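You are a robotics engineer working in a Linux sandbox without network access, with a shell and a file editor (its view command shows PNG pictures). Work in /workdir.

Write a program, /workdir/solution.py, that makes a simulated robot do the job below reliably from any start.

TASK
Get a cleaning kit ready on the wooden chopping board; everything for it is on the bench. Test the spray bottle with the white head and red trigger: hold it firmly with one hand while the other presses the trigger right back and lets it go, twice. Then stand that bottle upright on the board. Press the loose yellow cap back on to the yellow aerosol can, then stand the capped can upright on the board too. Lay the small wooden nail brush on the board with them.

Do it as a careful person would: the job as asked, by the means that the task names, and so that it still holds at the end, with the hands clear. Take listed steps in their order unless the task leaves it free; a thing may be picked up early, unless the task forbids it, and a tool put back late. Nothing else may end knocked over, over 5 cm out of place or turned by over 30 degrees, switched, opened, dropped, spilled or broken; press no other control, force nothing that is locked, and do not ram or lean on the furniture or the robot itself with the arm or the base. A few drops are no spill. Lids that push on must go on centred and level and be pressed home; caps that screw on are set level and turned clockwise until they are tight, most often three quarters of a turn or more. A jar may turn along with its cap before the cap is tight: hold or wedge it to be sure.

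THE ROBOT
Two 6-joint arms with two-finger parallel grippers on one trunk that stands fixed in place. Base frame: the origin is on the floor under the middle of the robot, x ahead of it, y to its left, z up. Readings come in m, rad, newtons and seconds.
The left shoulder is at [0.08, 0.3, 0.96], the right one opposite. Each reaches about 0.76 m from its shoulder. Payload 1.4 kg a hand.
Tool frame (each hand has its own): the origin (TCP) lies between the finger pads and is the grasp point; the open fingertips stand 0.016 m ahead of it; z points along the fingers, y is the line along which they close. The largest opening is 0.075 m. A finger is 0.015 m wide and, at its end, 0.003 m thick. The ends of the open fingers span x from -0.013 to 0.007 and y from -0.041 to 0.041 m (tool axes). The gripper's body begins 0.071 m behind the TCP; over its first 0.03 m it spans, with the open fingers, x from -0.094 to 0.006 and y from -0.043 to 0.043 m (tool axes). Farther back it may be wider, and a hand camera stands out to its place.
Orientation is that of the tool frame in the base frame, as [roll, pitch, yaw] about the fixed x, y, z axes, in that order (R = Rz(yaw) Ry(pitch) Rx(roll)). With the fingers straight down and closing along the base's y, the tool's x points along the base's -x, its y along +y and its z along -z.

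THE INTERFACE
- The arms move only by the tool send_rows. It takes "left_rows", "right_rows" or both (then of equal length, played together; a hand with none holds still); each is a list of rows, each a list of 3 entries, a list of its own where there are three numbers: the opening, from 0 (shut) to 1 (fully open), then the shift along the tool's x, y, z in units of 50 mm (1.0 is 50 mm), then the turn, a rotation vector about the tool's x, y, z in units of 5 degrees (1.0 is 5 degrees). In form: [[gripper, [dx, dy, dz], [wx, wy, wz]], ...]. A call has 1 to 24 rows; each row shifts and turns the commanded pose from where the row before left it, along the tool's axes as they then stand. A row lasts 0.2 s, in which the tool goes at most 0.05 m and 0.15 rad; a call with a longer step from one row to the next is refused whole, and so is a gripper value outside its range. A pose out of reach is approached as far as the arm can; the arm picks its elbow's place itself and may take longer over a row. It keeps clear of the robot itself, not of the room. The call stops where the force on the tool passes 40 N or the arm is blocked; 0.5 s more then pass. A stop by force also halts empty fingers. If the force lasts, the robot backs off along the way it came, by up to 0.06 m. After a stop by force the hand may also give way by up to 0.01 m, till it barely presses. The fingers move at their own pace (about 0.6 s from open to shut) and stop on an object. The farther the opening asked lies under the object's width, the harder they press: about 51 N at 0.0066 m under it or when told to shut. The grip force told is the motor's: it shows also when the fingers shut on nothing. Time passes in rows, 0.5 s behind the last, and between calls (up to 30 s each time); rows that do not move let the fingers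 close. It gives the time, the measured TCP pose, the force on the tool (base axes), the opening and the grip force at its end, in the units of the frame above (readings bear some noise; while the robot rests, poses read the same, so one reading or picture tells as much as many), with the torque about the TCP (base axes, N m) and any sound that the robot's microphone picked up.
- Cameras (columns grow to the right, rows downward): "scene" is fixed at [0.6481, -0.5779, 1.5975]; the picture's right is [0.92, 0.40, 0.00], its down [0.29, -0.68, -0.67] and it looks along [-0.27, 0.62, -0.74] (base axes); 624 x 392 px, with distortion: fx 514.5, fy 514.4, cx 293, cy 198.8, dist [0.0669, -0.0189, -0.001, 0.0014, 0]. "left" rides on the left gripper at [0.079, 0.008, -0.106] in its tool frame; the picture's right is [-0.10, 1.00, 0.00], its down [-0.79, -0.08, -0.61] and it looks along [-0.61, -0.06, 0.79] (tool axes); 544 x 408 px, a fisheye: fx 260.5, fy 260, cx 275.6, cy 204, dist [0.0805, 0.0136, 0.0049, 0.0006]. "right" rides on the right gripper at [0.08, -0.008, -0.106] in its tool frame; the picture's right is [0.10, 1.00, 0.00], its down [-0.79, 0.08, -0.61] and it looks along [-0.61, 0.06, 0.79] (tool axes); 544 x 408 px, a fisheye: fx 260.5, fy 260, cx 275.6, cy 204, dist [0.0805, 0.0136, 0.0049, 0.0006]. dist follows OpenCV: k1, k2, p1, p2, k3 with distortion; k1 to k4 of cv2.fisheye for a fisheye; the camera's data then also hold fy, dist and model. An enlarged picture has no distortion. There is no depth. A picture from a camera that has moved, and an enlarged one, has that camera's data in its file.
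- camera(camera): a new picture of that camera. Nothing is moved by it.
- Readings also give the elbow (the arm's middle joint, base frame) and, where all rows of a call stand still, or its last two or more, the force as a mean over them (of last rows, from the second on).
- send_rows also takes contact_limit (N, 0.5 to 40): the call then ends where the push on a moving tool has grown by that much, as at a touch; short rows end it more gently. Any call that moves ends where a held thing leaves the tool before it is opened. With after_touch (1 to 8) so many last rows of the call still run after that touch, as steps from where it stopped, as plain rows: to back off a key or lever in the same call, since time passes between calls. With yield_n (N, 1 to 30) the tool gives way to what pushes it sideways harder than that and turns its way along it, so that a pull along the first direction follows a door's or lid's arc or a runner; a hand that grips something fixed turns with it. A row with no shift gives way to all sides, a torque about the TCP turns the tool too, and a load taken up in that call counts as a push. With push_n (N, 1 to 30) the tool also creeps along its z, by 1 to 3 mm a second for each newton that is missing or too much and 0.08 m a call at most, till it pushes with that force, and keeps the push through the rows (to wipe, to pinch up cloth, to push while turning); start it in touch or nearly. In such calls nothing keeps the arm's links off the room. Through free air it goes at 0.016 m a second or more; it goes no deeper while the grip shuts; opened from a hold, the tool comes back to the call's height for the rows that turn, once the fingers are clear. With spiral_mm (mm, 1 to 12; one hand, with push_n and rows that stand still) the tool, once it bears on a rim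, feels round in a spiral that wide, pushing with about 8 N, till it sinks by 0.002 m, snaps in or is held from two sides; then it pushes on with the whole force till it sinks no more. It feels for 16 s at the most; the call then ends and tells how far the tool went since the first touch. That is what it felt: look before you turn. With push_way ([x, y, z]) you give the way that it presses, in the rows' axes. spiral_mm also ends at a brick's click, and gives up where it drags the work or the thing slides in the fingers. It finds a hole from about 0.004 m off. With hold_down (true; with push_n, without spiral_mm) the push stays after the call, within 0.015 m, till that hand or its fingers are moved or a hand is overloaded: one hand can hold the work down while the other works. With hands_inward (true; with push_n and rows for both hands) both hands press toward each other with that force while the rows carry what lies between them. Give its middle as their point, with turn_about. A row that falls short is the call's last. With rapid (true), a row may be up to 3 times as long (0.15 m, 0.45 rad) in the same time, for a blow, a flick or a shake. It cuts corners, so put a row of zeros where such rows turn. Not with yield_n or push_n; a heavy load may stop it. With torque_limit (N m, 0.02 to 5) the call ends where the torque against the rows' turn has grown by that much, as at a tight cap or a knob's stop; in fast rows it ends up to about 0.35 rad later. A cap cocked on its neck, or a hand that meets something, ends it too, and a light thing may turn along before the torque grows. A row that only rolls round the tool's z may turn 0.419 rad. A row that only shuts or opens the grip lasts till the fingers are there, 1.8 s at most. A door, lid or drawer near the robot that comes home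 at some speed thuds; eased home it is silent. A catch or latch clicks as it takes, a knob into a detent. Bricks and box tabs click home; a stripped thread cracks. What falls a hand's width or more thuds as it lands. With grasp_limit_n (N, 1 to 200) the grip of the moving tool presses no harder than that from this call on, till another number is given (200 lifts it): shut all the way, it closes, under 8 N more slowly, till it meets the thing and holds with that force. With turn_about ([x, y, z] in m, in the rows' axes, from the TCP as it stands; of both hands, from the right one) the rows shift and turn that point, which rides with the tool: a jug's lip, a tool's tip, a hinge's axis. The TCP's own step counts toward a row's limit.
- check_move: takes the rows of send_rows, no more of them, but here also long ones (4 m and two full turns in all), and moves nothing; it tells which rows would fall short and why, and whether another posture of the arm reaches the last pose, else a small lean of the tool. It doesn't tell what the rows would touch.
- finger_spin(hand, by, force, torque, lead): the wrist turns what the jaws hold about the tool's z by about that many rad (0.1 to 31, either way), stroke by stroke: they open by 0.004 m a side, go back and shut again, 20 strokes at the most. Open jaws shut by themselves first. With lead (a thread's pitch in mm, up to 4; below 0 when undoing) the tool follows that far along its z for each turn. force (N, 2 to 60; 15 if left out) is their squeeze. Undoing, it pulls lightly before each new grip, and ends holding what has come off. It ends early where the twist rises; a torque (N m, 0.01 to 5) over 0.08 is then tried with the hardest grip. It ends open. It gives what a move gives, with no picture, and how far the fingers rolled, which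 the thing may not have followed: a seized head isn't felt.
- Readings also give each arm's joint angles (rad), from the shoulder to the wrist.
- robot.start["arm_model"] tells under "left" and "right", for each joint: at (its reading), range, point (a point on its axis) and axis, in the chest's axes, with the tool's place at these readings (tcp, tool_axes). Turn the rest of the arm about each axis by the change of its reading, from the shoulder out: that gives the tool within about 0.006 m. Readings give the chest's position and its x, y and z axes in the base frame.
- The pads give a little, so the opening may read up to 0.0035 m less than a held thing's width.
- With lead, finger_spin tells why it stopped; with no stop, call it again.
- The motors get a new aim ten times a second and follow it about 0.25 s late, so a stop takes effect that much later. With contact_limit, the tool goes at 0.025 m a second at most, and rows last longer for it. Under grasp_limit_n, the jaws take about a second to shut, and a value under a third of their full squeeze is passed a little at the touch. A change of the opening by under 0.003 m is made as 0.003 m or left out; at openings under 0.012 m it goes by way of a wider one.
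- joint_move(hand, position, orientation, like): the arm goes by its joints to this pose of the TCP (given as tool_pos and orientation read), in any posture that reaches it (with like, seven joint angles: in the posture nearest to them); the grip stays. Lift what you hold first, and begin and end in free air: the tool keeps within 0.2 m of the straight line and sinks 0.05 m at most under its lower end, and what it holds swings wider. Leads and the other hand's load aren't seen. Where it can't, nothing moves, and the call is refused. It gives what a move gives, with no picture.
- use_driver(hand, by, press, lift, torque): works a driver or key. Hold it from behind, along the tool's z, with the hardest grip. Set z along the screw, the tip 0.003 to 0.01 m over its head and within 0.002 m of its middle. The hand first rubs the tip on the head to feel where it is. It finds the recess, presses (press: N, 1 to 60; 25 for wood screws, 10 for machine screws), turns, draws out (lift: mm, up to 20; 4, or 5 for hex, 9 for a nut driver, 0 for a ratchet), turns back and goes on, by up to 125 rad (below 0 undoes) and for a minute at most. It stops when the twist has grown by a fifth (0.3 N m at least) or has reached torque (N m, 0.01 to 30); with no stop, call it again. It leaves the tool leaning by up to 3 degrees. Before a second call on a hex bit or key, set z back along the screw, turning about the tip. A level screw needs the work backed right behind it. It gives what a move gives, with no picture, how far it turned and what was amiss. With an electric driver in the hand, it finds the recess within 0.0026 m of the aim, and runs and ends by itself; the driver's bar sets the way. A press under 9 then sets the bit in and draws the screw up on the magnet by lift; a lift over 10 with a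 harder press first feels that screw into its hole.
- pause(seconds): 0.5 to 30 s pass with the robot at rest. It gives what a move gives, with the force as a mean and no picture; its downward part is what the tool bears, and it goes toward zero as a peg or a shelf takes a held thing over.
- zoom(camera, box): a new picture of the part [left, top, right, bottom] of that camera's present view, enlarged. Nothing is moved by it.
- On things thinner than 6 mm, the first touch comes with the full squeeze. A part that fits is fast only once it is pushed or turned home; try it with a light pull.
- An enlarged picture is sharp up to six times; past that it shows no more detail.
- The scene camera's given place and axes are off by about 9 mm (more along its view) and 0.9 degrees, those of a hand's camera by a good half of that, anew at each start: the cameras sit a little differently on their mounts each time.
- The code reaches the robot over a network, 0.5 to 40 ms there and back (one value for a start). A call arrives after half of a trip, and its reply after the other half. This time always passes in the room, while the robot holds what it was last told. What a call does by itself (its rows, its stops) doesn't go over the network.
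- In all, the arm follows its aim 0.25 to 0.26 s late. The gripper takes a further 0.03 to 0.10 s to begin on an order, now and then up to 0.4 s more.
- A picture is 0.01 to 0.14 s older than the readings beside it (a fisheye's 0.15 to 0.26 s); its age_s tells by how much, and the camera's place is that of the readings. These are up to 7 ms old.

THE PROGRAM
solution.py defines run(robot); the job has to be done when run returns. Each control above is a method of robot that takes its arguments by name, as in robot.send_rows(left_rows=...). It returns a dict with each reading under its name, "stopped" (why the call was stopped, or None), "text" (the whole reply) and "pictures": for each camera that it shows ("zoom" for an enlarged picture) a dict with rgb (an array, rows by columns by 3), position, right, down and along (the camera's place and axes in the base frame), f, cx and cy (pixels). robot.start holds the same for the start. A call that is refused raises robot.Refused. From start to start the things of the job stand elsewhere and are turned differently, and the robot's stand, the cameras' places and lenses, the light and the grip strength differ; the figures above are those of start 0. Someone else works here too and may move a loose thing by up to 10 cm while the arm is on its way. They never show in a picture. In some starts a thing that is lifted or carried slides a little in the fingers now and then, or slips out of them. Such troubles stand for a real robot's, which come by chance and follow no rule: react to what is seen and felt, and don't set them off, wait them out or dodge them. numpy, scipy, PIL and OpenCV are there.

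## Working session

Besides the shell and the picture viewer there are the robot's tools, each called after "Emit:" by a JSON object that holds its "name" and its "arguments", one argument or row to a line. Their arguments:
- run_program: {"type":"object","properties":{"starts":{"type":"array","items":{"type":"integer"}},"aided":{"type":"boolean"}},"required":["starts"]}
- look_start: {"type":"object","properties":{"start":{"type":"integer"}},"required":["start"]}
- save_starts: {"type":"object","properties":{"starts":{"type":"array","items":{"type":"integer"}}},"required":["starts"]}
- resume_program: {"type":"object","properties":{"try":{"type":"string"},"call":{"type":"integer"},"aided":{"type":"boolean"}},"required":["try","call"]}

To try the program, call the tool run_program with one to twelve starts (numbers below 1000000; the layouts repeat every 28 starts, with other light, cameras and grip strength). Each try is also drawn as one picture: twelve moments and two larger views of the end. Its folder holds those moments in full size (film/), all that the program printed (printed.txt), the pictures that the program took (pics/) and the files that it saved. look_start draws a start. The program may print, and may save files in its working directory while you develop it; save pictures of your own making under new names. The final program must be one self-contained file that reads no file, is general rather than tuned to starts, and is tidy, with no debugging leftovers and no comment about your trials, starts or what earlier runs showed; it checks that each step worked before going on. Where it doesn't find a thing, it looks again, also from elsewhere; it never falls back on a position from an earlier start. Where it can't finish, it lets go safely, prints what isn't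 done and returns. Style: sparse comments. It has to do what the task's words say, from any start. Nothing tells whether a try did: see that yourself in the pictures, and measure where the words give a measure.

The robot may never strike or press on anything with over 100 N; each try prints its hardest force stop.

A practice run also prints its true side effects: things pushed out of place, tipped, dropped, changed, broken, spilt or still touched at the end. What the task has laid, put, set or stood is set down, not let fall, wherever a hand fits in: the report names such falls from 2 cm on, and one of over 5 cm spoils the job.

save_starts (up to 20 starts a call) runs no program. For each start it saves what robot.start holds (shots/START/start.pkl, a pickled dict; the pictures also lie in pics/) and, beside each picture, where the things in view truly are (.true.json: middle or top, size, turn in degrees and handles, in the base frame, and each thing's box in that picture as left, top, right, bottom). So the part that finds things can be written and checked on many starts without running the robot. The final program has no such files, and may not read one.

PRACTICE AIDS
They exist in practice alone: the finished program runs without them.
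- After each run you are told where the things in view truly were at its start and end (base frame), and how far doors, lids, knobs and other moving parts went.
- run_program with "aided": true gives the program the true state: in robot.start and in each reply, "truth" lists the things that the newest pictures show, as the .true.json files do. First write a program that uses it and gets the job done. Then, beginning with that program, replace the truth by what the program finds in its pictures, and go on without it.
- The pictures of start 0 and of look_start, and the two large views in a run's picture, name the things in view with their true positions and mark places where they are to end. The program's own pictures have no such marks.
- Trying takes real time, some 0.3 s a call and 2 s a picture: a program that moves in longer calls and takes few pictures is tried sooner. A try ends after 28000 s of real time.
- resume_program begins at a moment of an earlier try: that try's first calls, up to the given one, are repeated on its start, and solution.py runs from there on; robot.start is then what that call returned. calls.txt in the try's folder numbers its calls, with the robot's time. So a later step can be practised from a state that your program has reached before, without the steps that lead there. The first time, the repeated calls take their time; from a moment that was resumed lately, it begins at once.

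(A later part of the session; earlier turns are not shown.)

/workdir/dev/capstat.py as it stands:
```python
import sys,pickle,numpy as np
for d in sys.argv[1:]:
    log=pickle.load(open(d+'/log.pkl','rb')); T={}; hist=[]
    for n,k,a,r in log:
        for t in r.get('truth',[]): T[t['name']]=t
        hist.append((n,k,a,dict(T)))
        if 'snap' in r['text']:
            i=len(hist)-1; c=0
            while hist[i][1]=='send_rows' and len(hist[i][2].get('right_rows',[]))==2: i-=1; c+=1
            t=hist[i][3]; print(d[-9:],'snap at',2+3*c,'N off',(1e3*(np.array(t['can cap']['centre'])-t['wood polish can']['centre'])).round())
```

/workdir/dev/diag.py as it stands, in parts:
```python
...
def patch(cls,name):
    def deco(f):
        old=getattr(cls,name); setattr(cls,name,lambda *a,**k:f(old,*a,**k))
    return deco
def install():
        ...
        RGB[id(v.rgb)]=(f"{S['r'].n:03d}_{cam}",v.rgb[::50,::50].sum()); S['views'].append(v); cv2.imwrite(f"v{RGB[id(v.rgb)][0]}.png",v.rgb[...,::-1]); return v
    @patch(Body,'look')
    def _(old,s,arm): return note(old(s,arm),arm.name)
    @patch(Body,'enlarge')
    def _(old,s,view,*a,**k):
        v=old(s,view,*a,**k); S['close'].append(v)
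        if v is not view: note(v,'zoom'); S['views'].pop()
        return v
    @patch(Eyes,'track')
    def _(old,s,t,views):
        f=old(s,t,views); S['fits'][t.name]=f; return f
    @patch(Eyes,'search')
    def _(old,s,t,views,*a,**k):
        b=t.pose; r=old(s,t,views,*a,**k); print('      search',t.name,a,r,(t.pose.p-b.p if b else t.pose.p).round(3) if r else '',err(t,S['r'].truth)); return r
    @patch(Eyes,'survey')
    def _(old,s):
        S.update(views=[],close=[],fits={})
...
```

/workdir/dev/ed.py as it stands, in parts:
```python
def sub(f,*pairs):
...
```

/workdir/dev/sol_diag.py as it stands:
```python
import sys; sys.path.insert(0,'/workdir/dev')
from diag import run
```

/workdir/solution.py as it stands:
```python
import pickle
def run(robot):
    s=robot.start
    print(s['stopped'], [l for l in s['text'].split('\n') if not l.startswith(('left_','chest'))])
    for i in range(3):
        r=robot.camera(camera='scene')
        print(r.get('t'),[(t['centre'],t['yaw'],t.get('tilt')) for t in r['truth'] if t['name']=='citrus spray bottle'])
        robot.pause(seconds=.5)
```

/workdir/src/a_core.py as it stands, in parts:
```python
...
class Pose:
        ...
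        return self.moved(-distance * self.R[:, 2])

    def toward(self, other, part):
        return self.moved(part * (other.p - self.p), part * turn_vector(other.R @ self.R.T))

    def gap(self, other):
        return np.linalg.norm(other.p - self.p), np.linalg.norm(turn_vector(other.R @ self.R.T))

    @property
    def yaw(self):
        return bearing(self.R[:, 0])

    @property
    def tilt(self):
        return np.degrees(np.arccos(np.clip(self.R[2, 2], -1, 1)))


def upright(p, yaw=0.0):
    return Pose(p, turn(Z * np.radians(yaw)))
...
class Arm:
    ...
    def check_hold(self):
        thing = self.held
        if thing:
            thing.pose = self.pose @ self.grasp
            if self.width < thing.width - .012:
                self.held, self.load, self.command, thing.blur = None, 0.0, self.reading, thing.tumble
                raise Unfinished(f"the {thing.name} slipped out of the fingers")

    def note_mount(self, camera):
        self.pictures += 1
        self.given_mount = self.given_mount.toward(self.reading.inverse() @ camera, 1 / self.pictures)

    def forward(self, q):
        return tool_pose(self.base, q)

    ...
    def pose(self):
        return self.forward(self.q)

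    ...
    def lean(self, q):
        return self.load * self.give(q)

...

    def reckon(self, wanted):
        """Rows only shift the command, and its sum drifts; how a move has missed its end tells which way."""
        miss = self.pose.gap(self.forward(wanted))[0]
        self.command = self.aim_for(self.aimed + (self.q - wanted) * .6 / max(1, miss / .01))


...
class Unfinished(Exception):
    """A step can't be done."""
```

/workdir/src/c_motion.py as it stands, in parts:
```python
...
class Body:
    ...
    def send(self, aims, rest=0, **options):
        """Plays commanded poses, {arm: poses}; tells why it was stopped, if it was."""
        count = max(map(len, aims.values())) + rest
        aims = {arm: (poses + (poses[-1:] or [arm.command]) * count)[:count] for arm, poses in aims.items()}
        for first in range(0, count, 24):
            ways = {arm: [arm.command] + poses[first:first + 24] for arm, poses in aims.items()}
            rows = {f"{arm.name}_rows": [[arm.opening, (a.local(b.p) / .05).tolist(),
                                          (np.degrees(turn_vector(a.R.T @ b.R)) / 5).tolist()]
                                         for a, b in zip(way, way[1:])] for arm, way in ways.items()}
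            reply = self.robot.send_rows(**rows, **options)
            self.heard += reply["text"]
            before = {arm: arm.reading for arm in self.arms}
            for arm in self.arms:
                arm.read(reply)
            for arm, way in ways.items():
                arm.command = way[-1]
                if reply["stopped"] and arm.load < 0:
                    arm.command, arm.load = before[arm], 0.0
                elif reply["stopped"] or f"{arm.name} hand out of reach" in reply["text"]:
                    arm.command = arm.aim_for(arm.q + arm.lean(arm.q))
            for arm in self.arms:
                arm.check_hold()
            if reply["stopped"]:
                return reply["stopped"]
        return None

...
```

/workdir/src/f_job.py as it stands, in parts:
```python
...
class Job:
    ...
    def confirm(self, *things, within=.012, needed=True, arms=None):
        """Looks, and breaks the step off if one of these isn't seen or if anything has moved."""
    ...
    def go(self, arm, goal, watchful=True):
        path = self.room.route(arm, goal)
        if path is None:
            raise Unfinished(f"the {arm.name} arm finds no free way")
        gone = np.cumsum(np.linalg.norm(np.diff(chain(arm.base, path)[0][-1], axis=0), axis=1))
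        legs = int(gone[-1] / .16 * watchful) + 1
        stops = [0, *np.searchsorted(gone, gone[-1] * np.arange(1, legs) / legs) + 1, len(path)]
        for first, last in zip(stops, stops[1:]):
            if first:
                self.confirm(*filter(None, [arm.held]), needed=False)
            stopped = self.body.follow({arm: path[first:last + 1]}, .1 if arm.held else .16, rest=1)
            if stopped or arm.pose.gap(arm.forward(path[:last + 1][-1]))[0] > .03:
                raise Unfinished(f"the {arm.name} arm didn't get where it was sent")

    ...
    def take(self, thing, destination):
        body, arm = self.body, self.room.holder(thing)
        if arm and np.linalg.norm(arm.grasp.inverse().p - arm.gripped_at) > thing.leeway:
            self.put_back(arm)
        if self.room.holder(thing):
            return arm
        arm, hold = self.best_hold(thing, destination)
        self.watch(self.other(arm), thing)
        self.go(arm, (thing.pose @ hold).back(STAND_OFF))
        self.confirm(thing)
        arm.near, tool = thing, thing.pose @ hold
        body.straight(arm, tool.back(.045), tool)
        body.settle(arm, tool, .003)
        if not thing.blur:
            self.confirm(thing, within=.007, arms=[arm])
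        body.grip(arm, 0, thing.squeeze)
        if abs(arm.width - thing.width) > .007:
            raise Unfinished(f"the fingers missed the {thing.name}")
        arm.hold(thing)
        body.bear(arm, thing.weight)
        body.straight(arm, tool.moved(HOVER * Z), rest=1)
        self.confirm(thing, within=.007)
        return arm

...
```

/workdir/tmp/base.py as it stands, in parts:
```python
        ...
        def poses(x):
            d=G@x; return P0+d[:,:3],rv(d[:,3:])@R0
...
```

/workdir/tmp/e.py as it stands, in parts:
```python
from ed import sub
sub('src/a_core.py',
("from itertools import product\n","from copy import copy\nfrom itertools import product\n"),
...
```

View /workdir/tmp/m0.png

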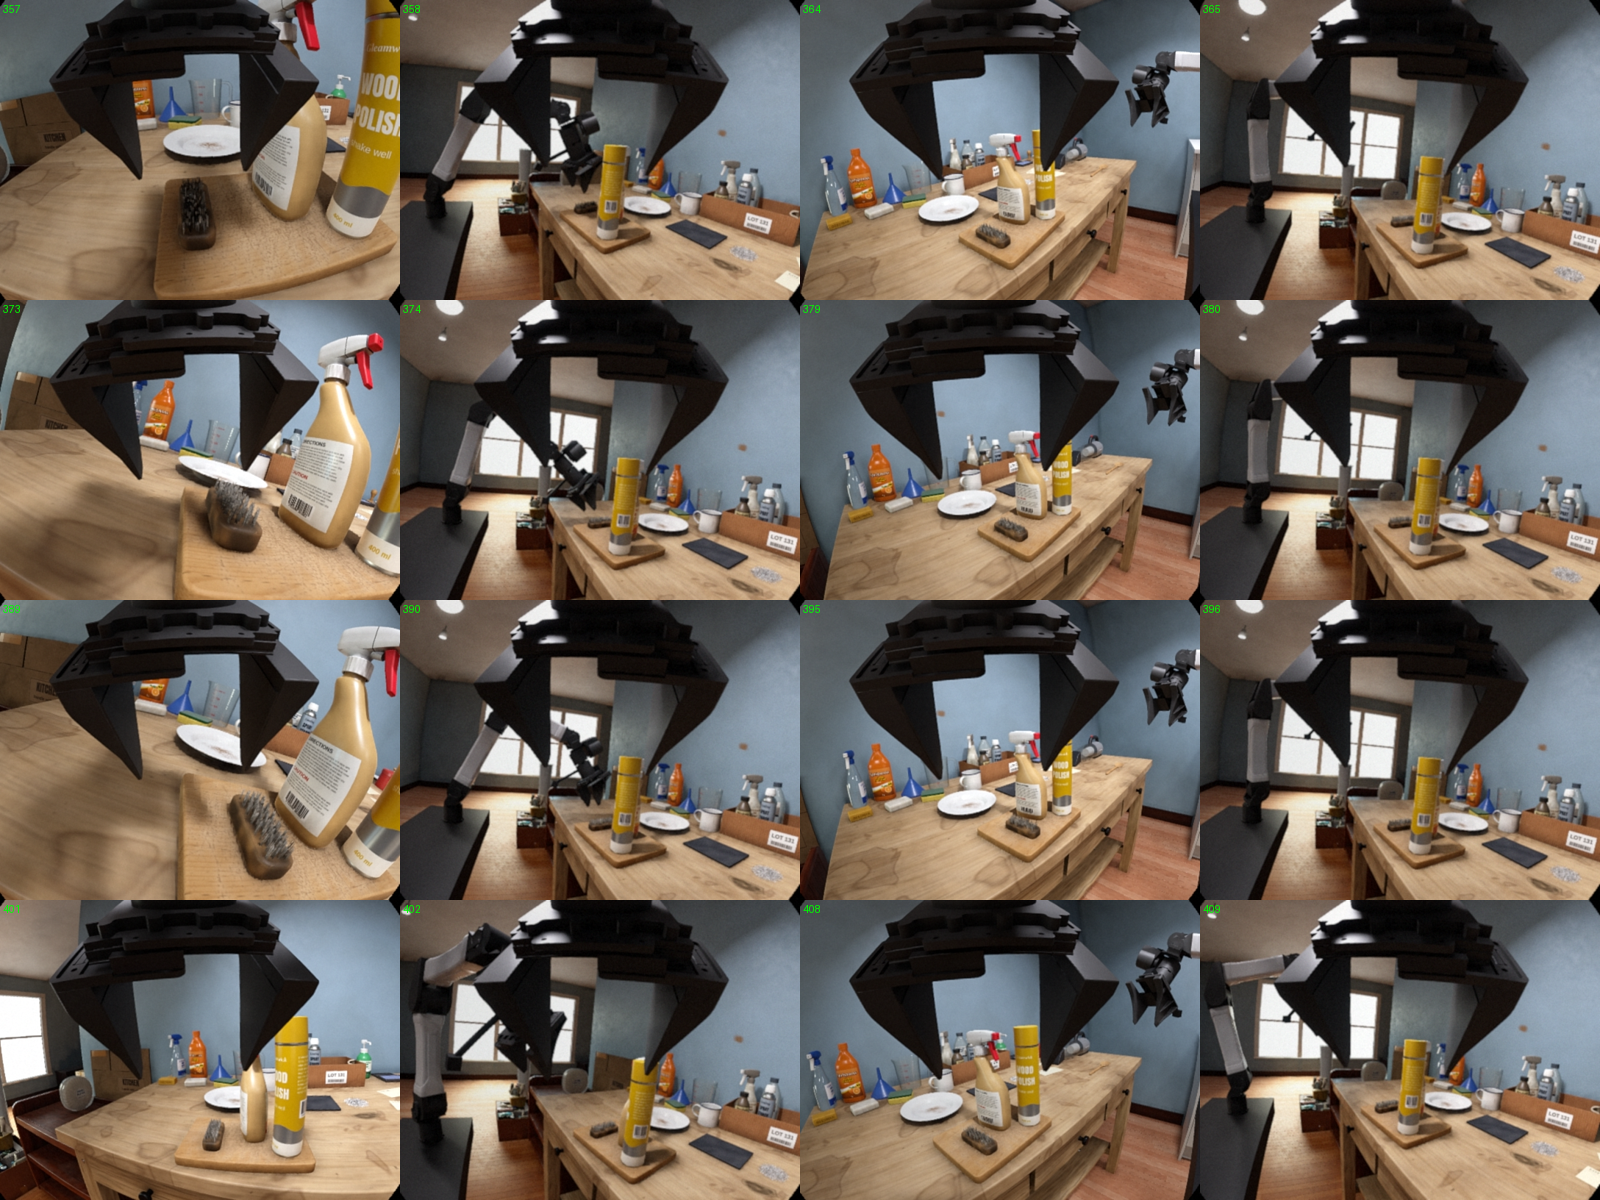

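```bash
cd /workdir && cat dev/ed.py && cat > tmp/e1.py <<'E'
import sys; sys.path.insert(0,'dev')
from ed import sub
sub('src/c_motion.py',
("""        for first in range(0, count, 24):
            ways = {arm: [arm.command] + poses[first:first + 24] for arm, poses in aims.items()}
""","""        stretch = 2 if any(arm.laden for arm in aims) else 24  # a tall thing that has slid down must not be dragged
        for first in range(0, count, stretch):
            ways = {arm: [arm.command] + poses[first:first + stretch] for arm, poses in aims.items()}
"""))
sub('src/a_core.py',
("""                raise Unfinished(f"the {thing.name} slipped out of the fingers")
""","""                raise Unfinished(f"the {thing.name} slipped out of the fingers")
            if self.laden and self.rise > .02:
                thing.doubt = np.inf
                raise Unfinished(f"the hand no longer bears the {thing.name}")
"""),
("""    def reckon(self, wanted):""","""    @property
    def laden(self):
        return self.load > 1

    @property
    def rise(self):
        \"\"\"The soft arm springs up when its load comes to rest on something.\"\"\"
        return (self.pose.p - self.forward(self.q + self.lead).p)[2]

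    def reckon(self, wanted):"""))
sub('src/f_job.py',
(""".1 if arm.held else .16, rest=1)""",""".05 if arm.held else .16, rest=1)"""),
("""        self.confirm(thing)
        arm.near, tool""","""        self.confirm(thing, needed=not thing.blur)
        arm.near, tool"""),
("""self.confirm(thing, within=.007, arms=[arm])""","""self.confirm(thing, within=.007, needed=not self.setbacks, arms=[arm])"""))
sub('dev/diag.py',
("""    @patch(Eyes,'track')""","""    @patch(Arm,'check_hold')
    def _(old,s):
        if s.held and s.laden:
            with open('rise.txt','a') as f: print(S['r'].n,s.held.name[-6:],round(s.rise*1e3,1),round(s.width*1e3,1),round((s.forward(s.q+s.lean(s.q)).p-s.pose.p)[2]*1e3,1),file=f)
        return old(s)
    @patch(Eyes,'track')"""))
E
python3 tmp/e1.py && dev/py -c "import main" && cat dev/calls.py && dev/py dev/calls.py 023_start84 41 50 right can; dev/py dev/calls.py 022_start109 41 56 right can
```

```text
def sub(f,*pairs):
    f='/workdir/'+f; s=open(f).read()
    for a,b in pairs:
        if isinstance(a,tuple):
            i=s.index(a[0]); j=s.index(a[1],i) if a[1] else len(s); s=s[:i]+b+s[j:]
        else:
            assert a in s,(f,a); s=s.replace(a,b)
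    open(f,'w').write(s)
import sys,pickle,numpy as np
log=pickle.load(open(sys.argv[1]+'/log.pkl','rb')); a,b=int(sys.argv[2]),int(sys.argv[3]); h=sys.argv[4]; name=sys.argv[5:]; last={}
for n,k,args,r in log:
    if a<=n<=b:
        if k=='send_rows' and h+'_rows' in args: print(n,r['t'],len(args[h+'_rows']),np.round(r[h+'_tool_pos'],4).tolist(),'w',r[h+'_gripper_width'],r[h+'_grip_force'],np.round(r[h+'_contact_force'],1).tolist(),(r['stopped'] or '')[:30],*[l for l in r['text'].split('\n') if 'heard' in l])
        for t in r.get('truth',[]):
            if any(t['name'].endswith(x) for x in name) and last.get(t['name'])!=t['centre']: last[t['name']]=t['centre']; print('   ',n,t['name'][-6:],t['centre'],t.get('yaw'),t.get('tilt'),t.get('foot_top_z'))Traceback (most recent call last):
  File "/workdir/dev/calls.py", line 2, in <module>
    log=pickle.load(open(sys.argv[1]+'/log.pkl','rb')); a,b=int(sys.argv[2]),int(sys.argv[3]); h=sys.argv[4]; name=sys.argv[5:]; last={}
                    ~~~~^^^^^^^^^^^^^^^^^^^^^^^^^^^^^
FileNotFoundError: [Errno 2] No such file or directory: '023_start84/log.pkl'
Traceback (most recent call last):
  File "/workdir/dev/calls.py", line 2, in <module>
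    log=pickle.load(open(sys.argv[1]+'/log.pkl','rb')); a,b=int(sys.argv[2]),int(sys.argv[3]); h=sys.argv[4]; name=sys.argv[5:]; last={}
                    ~~~~^^^^^^^^^^^^^^^^^^^^^^^^^^^^^
FileNotFoundError: [Errno 2] No such file or directory: '022_start109/log.pkl'
```

```bash
cd /workdir && dev/py dev/calls.py runs/023_start84 41 52 right can; dev/py dev/calls.py runs/022_start109 41 56 right can; dev/py dev/calls.py runs/026_start120 80 90 right bottle
```

```text
    41 sh can [0.494, -0.203, 0.978] -162.0 0 [0.868, 1.087]
42 53.0 8 [0.4976, -0.2024, 1.0072] w 0.075 0.0 [-7.0, -0.2, -1.6] 
44 54.7 4 [0.4983, -0.2008, 1.0089] w 0.055 50.9 [-2.9, 0.6, -0.2] 
    44 sh can [0.494, -0.202, 0.978] -162.0 0 [0.868, 1.088]
45 55.8 3 [0.4985, -0.2016, 1.0105] w 0.055 50.9 [-0.6, -0.3, -5.9] 
46 57.6 4 [0.5047, -0.2003, 1.0667] w 0.0535 50.7 [0.9, -0.1, -0.1] 
    46 sh can [0.49, -0.205, 0.978] -161.0 1 [0.868, 1.088]
50 60.9 4 [0.5054, -0.2049, 1.0679] w 0.0535 51.0 [1.6, 1.3, -0.3] 
    50 sh can [0.491, -0.206, 0.979] -161.0 2 [0.868, 1.089]
51 62.0 3 [0.505, -0.204, 1.0662] w 0.0535 51.2 [0.1, -0.6, -0.2] 
52 63.1 3 [0.5051, -0.2038, 1.0667] w 0.0535 50.9 [-2.6, -1.4, 0.5] 
    41 sh can [0.527, -0.052, 0.964] -67.0 0 [0.855, 1.074]
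42 54.5 8 [0.5342, -0.0511, 0.9921] w 0.075 0.0 [-4.8, -2.5, 0.0] 
43 55.2 1 [0.5342, -0.0505, 0.9906] w 0.075 0.1 [0.7, 0.7, 2.5] 
45 57.0 4 [0.534, -0.0511, 0.9892] w 0.055 60.1 [-1.9, -0.8, 1.8] 
46 58.2 3 [0.5344, -0.0508, 0.9909] w 0.055 60.1 [-1.8, -1.1, -5.5] 
47 59.5 4 [0.5314, -0.0536, 1.0105] w 0.055 60.5 [1.3, 1.2, -5.9] 
    47 sh can [0.523, -0.053, 0.983] -67.0 1 [0.873, 1.094]
51 63.0 10 [0.5517, -0.1915, 1.0429] w 0.0561 60.0 [3.6, 3.2, 0.2] 
    51 sh can [0.54, -0.18, 0.967] -84.0 7 [0.854, 1.079]
55 68.1 10 [0.5511, -0.0744, 1.0961] w 0.0 45.9 [0.4, 0.0, -0.3] stopped in row 7 (right hand):
    55 sh can [0.538, -0.13, 0.964] -79.0 0 [0.855, 1.074]
56 69.3 3 [0.5511, -0.0744, 1.0961] w 0.0 45.6 [-0.2, -0.2, 0.3] 
80 82.1 1 [0.6095, -0.1456, 0.9505] w 0.075 0.1 [0.9, -0.3, -0.2] 
    80 bottle [0.614, -0.146, 0.954] 1.0 0 [0.855, 1.054]
82 84.6 4 [0.6093, -0.1449, 0.9502] w 0.0525 26.5 [-2.7, -1.6, 0.2] 
83 85.7 3 [0.6094, -0.1452, 0.9512] w 0.0525 26.0 [2.2, 0.9, -1.1] 
    83 bottle [0.614, -0.146, 0.955] 1.0 0 [0.855, 1.054]
84 87.1 5 [0.6135, -0.143, 1.0031] w 0.0384 2.2 [3.2, 0.7, 0.0] stopped in row 5 (right hand):
    84 bottle [0.601, -0.145, 0.955] 1.0 1 [0.855, 1.055]
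85 88.2 3 [0.6136, -0.1434, 1.0028] w 0.037 27.2 [-1.1, -1.4, 0.4] 
86 89.7 4 [0.6136, -0.1436, 1.0029] w 0.075 0.0 [0.7, 0.5, 0.4] 
    86 bottle [0.6, -0.147, 0.954] 1.0 0 [0.855, 1.054]
87 91.8 8 [0.5391, -0.1443, 1.0152] w 0.075 0.0 [3.4, 0.6, -0.3] 
89 96.1 13 [0.3385, -0.2913, 1.1252] w 0.075 0.1 [0.2, 0.5, -1.9] 
```

```bash
cd /workdir && cp dev/sol_diag.py solution.py && sed -i 's/self.rise > .02:/self.rise > .017:/' src/a_core.py && dev/py -c "import main" && df -h /workdir | tail -1 && du -sh runs
```

```text
/dev/vda        252G   12G   70G  15% /
9.7G	runs
```

Emit:
{"name": "run_program", "arguments": {
  "starts": [77,84,92,109,120,121],
  "aided": true
}}

```text
start 77: the program ran to its end; ended at 339 s after 376 calls; force stops 0; side effects: none; picture: runs/028_start77/film.png
truly, at the start (base frame, m): citrus spray bottle middle [0.608, -0.131, 0.967], turned 5.0 degrees; citrus spray trigger middle [0.592, -0.132, 1.065], turned to -0.0 degrees (shut 0.0, open 19.0); board top [0.524, 0.135, 0.89], turned -177.0 degrees; wood polish can middle [0.475, -0.055, 0.977], turned 19.0 degrees; nail brush middle [0.521, 0.334, 0.885], turned -47.0 degrees; can cap middle [0.529, -0.218, 0.888], turned -85.0 degrees; wooden board middle [0.524, 0.135, 0.879], turned -177.0 degrees; bench left drawer middle [0.605, 0.345, 0.743], slid to 0.0 (shut 0.0, open 0.32); wood polish button middle [0.475, -0.055, 1.096], slid to -0.0 (shut 0.0, open 0.003); wooden spoon middle [0.625, -0.531, 0.875], turned -85.0 degrees; bench middle drawer middle [0.643, -0.103, 0.743], slid to 0.0 (shut 0.0, open 0.32); spray head middle [0.619, -0.13, 0.997], turned 5.0 degrees; dinner plate middle [0.792, 0.236, 0.88], turned -85.0 degrees; bench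 right drawer middle [0.68, -0.551, 0.743], slid to 0.0 (shut 0.0, open 0.32); lot card middle [0.806, -0.35, 0.868], turned -96.0 degrees
truly, at the end (base frame, m): citrus spray bottle middle [0.582, 0.123, 0.989], turned 57.0 degrees; citrus spray trigger middle [0.573, 0.11, 1.087], turned to -0.0 degrees (shut 0.0, open 19.0); board top [0.524, 0.135, 0.89], turned -177.0 degrees; wood polish can middle [0.442, 0.088, 0.999], turned 11.0 degrees; nail brush middle [0.502, 0.183, 0.907], turned -11.0 degrees; can cap middle [0.442, 0.088, 1.113], turned -77.0 degrees; spray head middle [0.588, 0.133, 1.019], turned 57.0 degrees; wooden board middle [0.524, 0.135, 0.879], turned -177.0 degrees
truly, parts that move: citrus spray trigger turns from 0 (shut) to 19 (open) degrees: -0 at the start, -0 to 19 on the way, -0 at the end; bench left drawer slides from 0 (shut) to 320 (open) mm: 0 at the start, 0 to 0 on the way, 0 at the end; wood polish button slides from 0 (shut) to 3 (open) mm: -0 at the start, -0 to -0 on the way, -0 at the end; bench middle drawer slides from 0 (shut) to 320 (open) mm: 0 at the start, 0 to 0 on the way, 0 at the end; bench right drawer slides from 0 (shut) to 320 (open) mm: 0 at the start, 0 to 0 on the way, 0 at the end
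the hands clear 370 334.2
  376 check_kit: | BOARD s0.83 n316 d1.9 m0 e[-0 1 -2] y-0  (can 0.69/439 tle 0.47/548 ush 0.38/82)
DONE 376 338.3
real 744

start 84: the program ran to its end; ended at 312 s after 343 calls; force stops 0; side effects: none; picture: runs/028_start84/film.png
truly, at the start (base frame, m): citrus spray bottle middle [0.616, -0.23, 0.968], turned -5.0 degrees; citrus spray trigger middle [0.6, -0.229, 1.066], turned to -0.0 degrees (shut 0.0, open 19.0); board top [0.585, -0.003, 0.89], turned 166.0 degrees; wood polish can middle [0.494, -0.203, 0.978], turned -162.0 degrees; nail brush middle [0.565, 0.22, 0.885], turned 149.0 degrees; can cap middle [0.524, -0.303, 0.888], turned -95.0 degrees; wood polish button middle [0.494, -0.203, 1.096], slid to -0.0 (shut 0.0, open 0.003); bench middle drawer middle [0.655, -0.208, 0.743], slid to 0.0 (shut 0.0, open 0.32); spray head middle [0.627, -0.231, 0.998], turned -5.0 degrees; bench left drawer middle [0.691, 0.24, 0.743], slid to 0.0 (shut 0.0, open 0.32); wooden board middle [0.585, -0.003, 0.879], turned 166.0 degrees; wooden spoon middle [0.568, -0.627, 0.876], turned -95.0 degrees; lot card middle [0.775, -0.479, 0.869], turned -106.0 degrees; bench right drawer middle [0.619, -0.657, 0.743], slid to 0.0 (shut 0.0, open 0.32)
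truly, at the end (base frame, m): citrus spray bottle middle [0.657, -0.009, 0.99], turned 56.0 degrees; citrus spray trigger middle [0.648, -0.023, 1.088], turned to -0.0 degrees (shut 0.0, open 19.0); wood polish can middle [0.571, -0.041, 1.0], turned -135.0 degrees; nail brush middle [0.532, 0.051, 0.907], turned 140.0 degrees; can cap middle [0.571, -0.041, 1.114], turned -60.0 degrees; spray head middle [0.663, 0.0, 1.02], turned 56.0 degrees; wooden board middle [0.585, -0.003, 0.879], turned 166.0 degrees
truly, parts that move: citrus spray trigger turns from 0 (shut) to 19 (open) degrees: -0 at the start, -0 to 19 on the way, -0 at the end; wood polish button slides from 0 (shut) to 3 (open) mm: -0 at the start, -0 to -0 on the way, -0 at the end; bench middle drawer slides from 0 (shut) to 320 (open) mm: 0 at the start, 0 to 0 on the way, 0 at the end; bench left drawer slides from 0 (shut) to 320 (open) mm: 0 at the start, 0 to 0 on the way, 0 at the end; bench right drawer slides from 0 (shut) to 320 (open) mm: 0 at the start, 0 to 0 on the way, 0 at the end
the hands clear 337 307.1
  343 check_kit: | BOARD s0.87 n311 d1.9 m0 e[-0 0 -1] y0  (can 0.65/468 tle 0.54/392 ush 0.64/135)
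DONE 343 311.5
real 667

start 92: the program ran to its end; ended at 308 s after 346 calls; force stops 0; side effects: none; picture: runs/028_start92/film.png
truly, at the start (base frame, m): citrus spray bottle middle [0.614, -0.146, 0.961], turned 1.0 degrees; citrus spray trigger middle [0.598, -0.147, 1.059], turned to -0.0 degrees (shut 0.0, open 19.0); board top [0.57, 0.134, 0.883], turned -83.0 degrees; wood polish can middle [0.559, -0.067, 0.97], turned 164.0 degrees; nail brush middle [0.563, 0.335, 0.878], turned 3.0 degrees; can cap middle [0.53, -0.228, 0.881], turned -89.0 degrees; wooden board middle [0.57, 0.134, 0.872], turned -83.0 degrees; bench left drawer middle [0.639, 0.33, 0.736], slid to 0.0 (shut 0.0, open 0.32); wooden spoon middle [0.607, -0.546, 0.869], turned -89.0 degrees; spray head middle [0.625, -0.146, 0.991], turned 1.0 degrees; bench middle drawer middle [0.65, -0.12, 0.736], slid to 0.0 (shut 0.0, open 0.32); wood polish button middle [0.559, -0.067, 1.089], slid to -0.0 (shut 0.0, open 0.003); bench right drawer middle [0.661, -0.57, 0.736], slid to 0.0 (shut 0.0, open 0.32); lot card middle [0.798, -0.377, 0.861], turned -100.0 degrees; dinner plate middle [0.819, 0.209, 0.873], turned -89.0 degrees
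truly, at the end (base frame, m): citrus spray bottle middle [0.609, 0.076, 0.983], turned 79.0 degrees; citrus spray trigger middle [0.606, 0.06, 1.081], turned to -0.0 degrees (shut 0.0, open 19.0); board top [0.57, 0.134, 0.883], turned -83.0 degrees; wood polish can middle [0.534, 0.056, 0.992], turned -155.0 degrees; nail brush middle [0.556, 0.218, 0.9], turned -3.0 degrees; can cap middle [0.534, 0.056, 1.106], turned -48.0 degrees; spray head middle [0.611, 0.087, 1.013], turned 79.0 degrees; wooden board middle [0.57, 0.134, 0.872], turned -83.0 degrees
truly, parts that move: citrus spray trigger turns from 0 (shut) to 19 (open) degrees: -0 at the start, -0 to 19 on the way, -0 at the end; bench left drawer slides from 0 (shut) to 320 (open) mm: 0 at the start, 0 to 0 on the way, 0 at the end; bench middle drawer slides from 0 (shut) to 320 (open) mm: 0 at the start, 0 to 0 on the way, 0 at the end; wood polish button slides from 0 (shut) to 3 (open) mm: -0 at the start, -0 to -0 on the way, -0 at the end; bench right drawer slides from 0 (shut) to 320 (open) mm: 0 at the start, 0 to 0 on the way, 0 at the end; spray starch button slides from 0 (shut) to 3 (open) mm: -0 at the start, -0 to -0 on the way, -0 at the end
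he hands clear 340 303.9
  346 check_kit: | BOARD s0.69 n318 d2.0 m1 e[-1 -1 -2] y0  (can 0.56/393 tle 0.64/425 ush 0.53/124)
DONE 346 308.0
real 707

start 109: the program ran to its end; ended at 326 s after 345 calls; force stops 0; side effects: none; picture: runs/028_start109/film.png
truly, at the start (base frame, m): citrus spray bottle middle [0.637, -0.083, 0.954], turned -6.0 degrees; citrus spray trigger middle [0.621, -0.081, 1.052], turned to -0.0 degrees (shut 0.0, open 19.0); board top [0.616, 0.155, 0.877], turned -93.0 degrees; wood polish can middle [0.527, -0.052, 0.964], turned -67.0 degrees; nail brush middle [0.572, 0.388, 0.872], turned -132.0 degrees; can cap middle [0.543, -0.153, 0.875], turned -96.0 degrees; wooden board middle [0.616, 0.155, 0.866], turned -93.0 degrees; wooden spoon middle [0.578, -0.479, 0.862], turned -96.0 degrees; wood polish button middle [0.527, -0.052, 1.083], slid to -0.0 (shut 0.0, open 0.003); bench right drawer middle [0.628, -0.51, 0.73], slid to 0.0 (shut 0.0, open 0.32); bench left drawer middle [0.725, 0.385, 0.73], slid to 0.0 (shut 0.0, open 0.32); spray head middle [0.648, -0.084, 0.984], turned -6.0 degrees; lot card middle [0.789, -0.336, 0.855], turned -107.0 degrees; bench middle drawer middle [0.676, -0.062, 0.73], slid to 0.0 (shut 0.0, open 0.32)
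truly, at the end (base frame, m): citrus spray bottle middle [0.643, 0.085, 0.976], turned 52.0 degrees; citrus spray trigger middle [0.633, 0.073, 1.074], turned to -0.0 degrees (shut 0.0, open 19.0); board top [0.616, 0.155, 0.877], turned -93.0 degrees; wood polish can middle [0.575, 0.12, 0.986], turned -91.0 degrees; nail brush middle [0.603, 0.239, 0.894], turned 172.0 degrees; can cap middle [0.575, 0.12, 1.1], turned -105.0 degrees; spray head middle [0.65, 0.095, 1.006], turned 52.0 degrees; wooden board middle [0.616, 0.155, 0.866], turned -93.0 degrees; wooden spoon middle [0.578, -0.479, 0.862], turned -96.0 degrees
truly, parts that move: citrus spray trigger turns from 0 (shut) to 19 (open) degrees: -0 at the start, -0 to 19 on the way, -0 at the end; wood polish button slides from 0 (shut) to 3 (open) mm: -0 at the start, -0 to -0 on the way, -0 at the end; bench right drawer slides from 0 (shut) to 320 (open) mm: 0 at the start, 0 to 0 on the way, 0 at the end; bench left drawer slides from 0 (shut) to 320 (open) mm: 0 at the start, 0 to 0 on the way, 0 at the end; bench middle drawer slides from 0 (shut) to 320 (open) mm: 0 at the start, 0 to 0 on the way, 0 at the end
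the hands clear 339 321.5
  345 check_kit: | BOARD s0.90 n328 d2.1 m0 e[-1 0 -2] y0  (can 0.66/494 tle 0.52/398 ush 0.83/111)
DONE 345 326.0
real 709

start 120: the program ran to its end; ended at 431 s after 497 calls; force stops 0; side effects: none; picture: runs/028_start120/film.png
truly, at the start (base frame, m): citrus spray bottle middle [0.614, -0.146, 0.954], turned 1.0 degrees; citrus spray trigger middle [0.598, -0.147, 1.052], turned to -0.0 degrees (shut 0.0, open 19.0); board top [0.57, 0.134, 0.877], turned -83.0 degrees; wood polish can middle [0.559, -0.067, 0.964], turned 164.0 degrees; nail brush middle [0.563, 0.335, 0.872], turned 3.0 degrees; can cap middle [0.53, -0.228, 0.875], turned -89.0 degrees; wooden board middle [0.57, 0.134, 0.866], turned -83.0 degrees; bench left drawer middle [0.639, 0.33, 0.73], slid to 0.0 (shut 0.0, open 0.32); wooden spoon middle [0.607, -0.546, 0.862], turned -89.0 degrees; spray head middle [0.625, -0.146, 0.984], turned 1.0 degrees; wood polish button middle [0.559, -0.067, 1.083], slid to -0.0 (shut 0.0, open 0.003); bench middle drawer middle [0.65, -0.12, 0.73], slid to 0.0 (shut 0.0, open 0.32); bench right drawer middle [0.661, -0.57, 0.73], slid to 0.0 (shut 0.0, open 0.32); lot card middle [0.798, -0.377, 0.855], turned -100.0 degrees; dinner plate middle [0.819, 0.209, 0.867], turned -89.0 degrees
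truly, at the end (base frame, m): citrus spray bottle middle [0.605, 0.064, 0.976], turned 51.0 degrees; citrus spray trigger middle [0.594, 0.051, 1.074], turned to -0.0 degrees (shut 0.0, open 19.0); board top [0.57, 0.134, 0.877], turned -83.0 degrees; wood polish can middle [0.532, 0.085, 0.986], turned -177.0 degrees; nail brush middle [0.571, 0.226, 0.894], turned 5.0 degrees; can cap middle [0.532, 0.085, 1.1], turned -75.0 degrees; spray head middle [0.612, 0.073, 1.006], turned 51.0 degrees; wooden board middle [0.57, 0.134, 0.866], turned -83.0 degrees
truly, parts that move: citrus spray trigger turns from 0 (shut) to 19 (open) degrees: -0 at the start, -0 to 19 on the way, -0 at the end; bench left drawer slides from 0 (shut) to 320 (open) mm: 0 at the start, 0 to 0 on the way, 0 at the end; wood polish button slides from 0 (shut) to 3 (open) mm: -0 at the start, -0 to -0 on the way, -0 at the end; bench middle drawer slides from 0 (shut) to 320 (open) mm: 0 at the start, 0 to 0 on the way, 0 at the end; bench right drawer slides from 0 (shut) to 320 (open) mm: 0 at the start, 0 to 0 on the way, 0 at the end; spray starch button slides from 0 (shut) to 3 (open) mm: -0 at the start, -0 to -0 on the way, -0 at the end
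he hands clear 491 426.2
  497 check_kit: | BOARD s0.89 n322 d2.0 m1 e[-1 -0 -2] y0  (can 0.60/492 tle 0.53/433 ush 0.62/108)
DONE 497 430.4
real 946

start 121: the program ran to its end; ended at 315 s after 350 calls; force stops 0; side effects: none; picture: runs/028_start121/film.png
truly, at the start (base frame, m): citrus spray bottle middle [0.575, -0.144, 0.966], turned 4.0 degrees; citrus spray trigger middle [0.559, -0.145, 1.064], turned to -0.0 degrees (shut 0.0, open 19.0); board top [0.524, 0.069, 0.889], turned -85.0 degrees; wood polish can middle [0.479, -0.12, 0.976], turned 110.0 degrees; nail brush middle [0.447, 0.278, 0.884], turned 165.0 degrees; can cap middle [0.494, -0.229, 0.887], turned -86.0 degrees; bench left drawer middle [0.58, 0.333, 0.742], slid to 0.0 (shut 0.0, open 0.32); wooden board middle [0.524, 0.069, 0.878], turned -85.0 degrees; wood polish button middle [0.479, -0.12, 1.095], slid to -0.0 (shut 0.0, open 0.003); bench middle drawer middle [0.61, -0.116, 0.742], slid to 0.0 (shut 0.0, open 0.32); wooden spoon middle [0.586, -0.544, 0.874], turned -86.0 degrees; spray head middle [0.587, -0.143, 0.996], turned 4.0 degrees; lot card middle [0.769, -0.366, 0.867], turned -97.0 degrees; dinner plate middle [0.765, 0.22, 0.879], turned -86.0 degrees; bench right drawer middle [0.64, -0.565, 0.742], slid to 0.0 (shut 0.0, open 0.32)
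truly, at the end (base frame, m): citrus spray bottle middle [0.536, 0.057, 0.988], turned 1.0 degrees; citrus spray trigger middle [0.519, 0.057, 1.086], turned to -0.0 degrees (shut 0.0, open 19.0); board top [0.523, 0.069, 0.889], turned -85.0 degrees; wood polish can middle [0.489, -0.012, 0.998], turned 108.0 degrees; nail brush middle [0.493, 0.156, 0.906], turned -176.0 degrees; can cap middle [0.489, -0.012, 1.112], turned -73.0 degrees; spray head middle [0.547, 0.057, 1.018], turned 1.0 degrees; wooden board middle [0.523, 0.069, 0.878], turned -85.0 degrees
truly, parts that move: citrus spray trigger turns from 0 (shut) to 19 (open) degrees: -0 at the start, -0 to 19 on the way, -0 at the end; bench left drawer slides from 0 (shut) to 320 (open) mm: 0 at the start, 0 to 0 on the way, 0 at the end; wood polish button slides from 0 (shut) to 3 (open) mm: -0 at the start, -0 to -0 on the way, -0 at the end; bench middle drawer slides from 0 (shut) to 320 (open) mm: 0 at the start, 0 to 0 on the way, 0 at the end; bench right drawer slides from 0 (shut) to 320 (open) mm: 0 at the start, 0 to 0 on the way, 0 at the end
he hands clear 344 310.3
  350 check_kit: | BOARD s0.74 n329 d1.8 m1 e[-0 2 -1] y-0  (can 0.71/489 tle 0.68/323 ush 0.51/128)
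DONE 350 314.9
real 706
```

```bash
cd /workdir && for d in runs/028_*; do echo $d; grep -n -E "Trying|stopped|thud" $d/out.txt | cut -c1-150; python3 - <<E
import numpy as np
R=[l.split() for l in open('$d/rise.txt')]
for nm in('can','bottle'):
    v=[float(r[2]) for r in R if r[1]==nm]; print('   ',nm,len(v),np.percentile(v,[0,50,90,100]).round(1),sorted(v)[-4:],np.percentile([float(r[4]) for r in R if r[1]==nm],[0,100]))
E
done; python3 dev/capstat.py runs/028_*
```

```text
runs/028_start109
    can 64 [-12.9   1.6   6.3  16.3] [10.4, 11.4, 12.4, 16.3] [33.4 40.5]
    bottle 39 [-18.6   5.2   8.4   9.5] [8.5, 8.8, 9.1, 9.5] [21.3 27.2]
runs/028_start120
20:   !! 112 ['stopped in row 1 (right hand): the held thing left the tool; the commanded pose is now the measured one']
21:Trying again: the spray bottle slipped out of the fingers.
28:   !! 140 ['stopped in row 1 (right hand): the held thing left the tool; the commanded pose is now the measured one']
29:Trying again: the spray bottle slipped out of the fingers.
36:   !! 165 ['stopped in row 1 (right hand): the held thing left the tool; the commanded pose is now the measured one']
38:Trying again: the spray bottle isn't seen well.
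43:Trying again: the hand no longer bears the spray bottle.
50:Trying again: the hand no longer bears the spray bottle.
93:Trying again: the nail brush isn't seen well.
    can 68 [-16.1  -0.4   4.9  16.7] [9.3, 9.9, 11.5, 16.7] [29.3 42.2]
    bottle 68 [-17.    2.3  20.   22.3] [22.2, 22.2, 22.2, 22.3] [20.  26.1]
runs/028_start121
    can 62 [-10.5  -0.4   5.1  12.8] [9.4, 10.1, 11.3, 12.8] [30.1 37.1]
    bottle 48 [-15.9   1.1   3.4   8.9] [7.8, 7.9, 8.4, 8.9] [18.3 23.5]
runs/028_start77
56:Trying again: the nail brush has moved.
    can 64 [-12.3   0.    6.5  13. ] [8.4, 8.8, 11.4, 13.0] [32.6 36.8]
    bottle 47 [-17.    3.3   7.4  10. ] [8.3, 9.0, 9.0, 10.0] [18.7 26.1]
runs/028_start84
    can 59 [-14.1   1.    7.   11.7] [9.4, 9.4, 11.4, 11.7] [32.5 39.2]
    bottle 47 [-16.6   1.6   6.7   9.2] [7.7, 8.4, 8.4, 9.2] [16.3 22.6]
runs/028_start92
    can 66 [-15.3  -1.2   6.2  16.9] [10.1, 10.2, 11.3, 16.9] [29.4 40.5]
    bottle 41 [-16.5   3.5   5.   10.2] [5.0, 5.4, 6.8, 10.2] [19.4 24.5]
_start109 snap at 14 N off [  0.   0. 115.]
_start120 snap at 14 N off [  0.   0. 115.]
_start121 snap at 14 N off [  0.   0. 115.]
8_start77 snap at 14 N off [  0.   0. 115.]
8_start84 snap at 14 N off [  0.   0. 115.]
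8_start92 snap at 14 N off [  0.   0. 116.]
```

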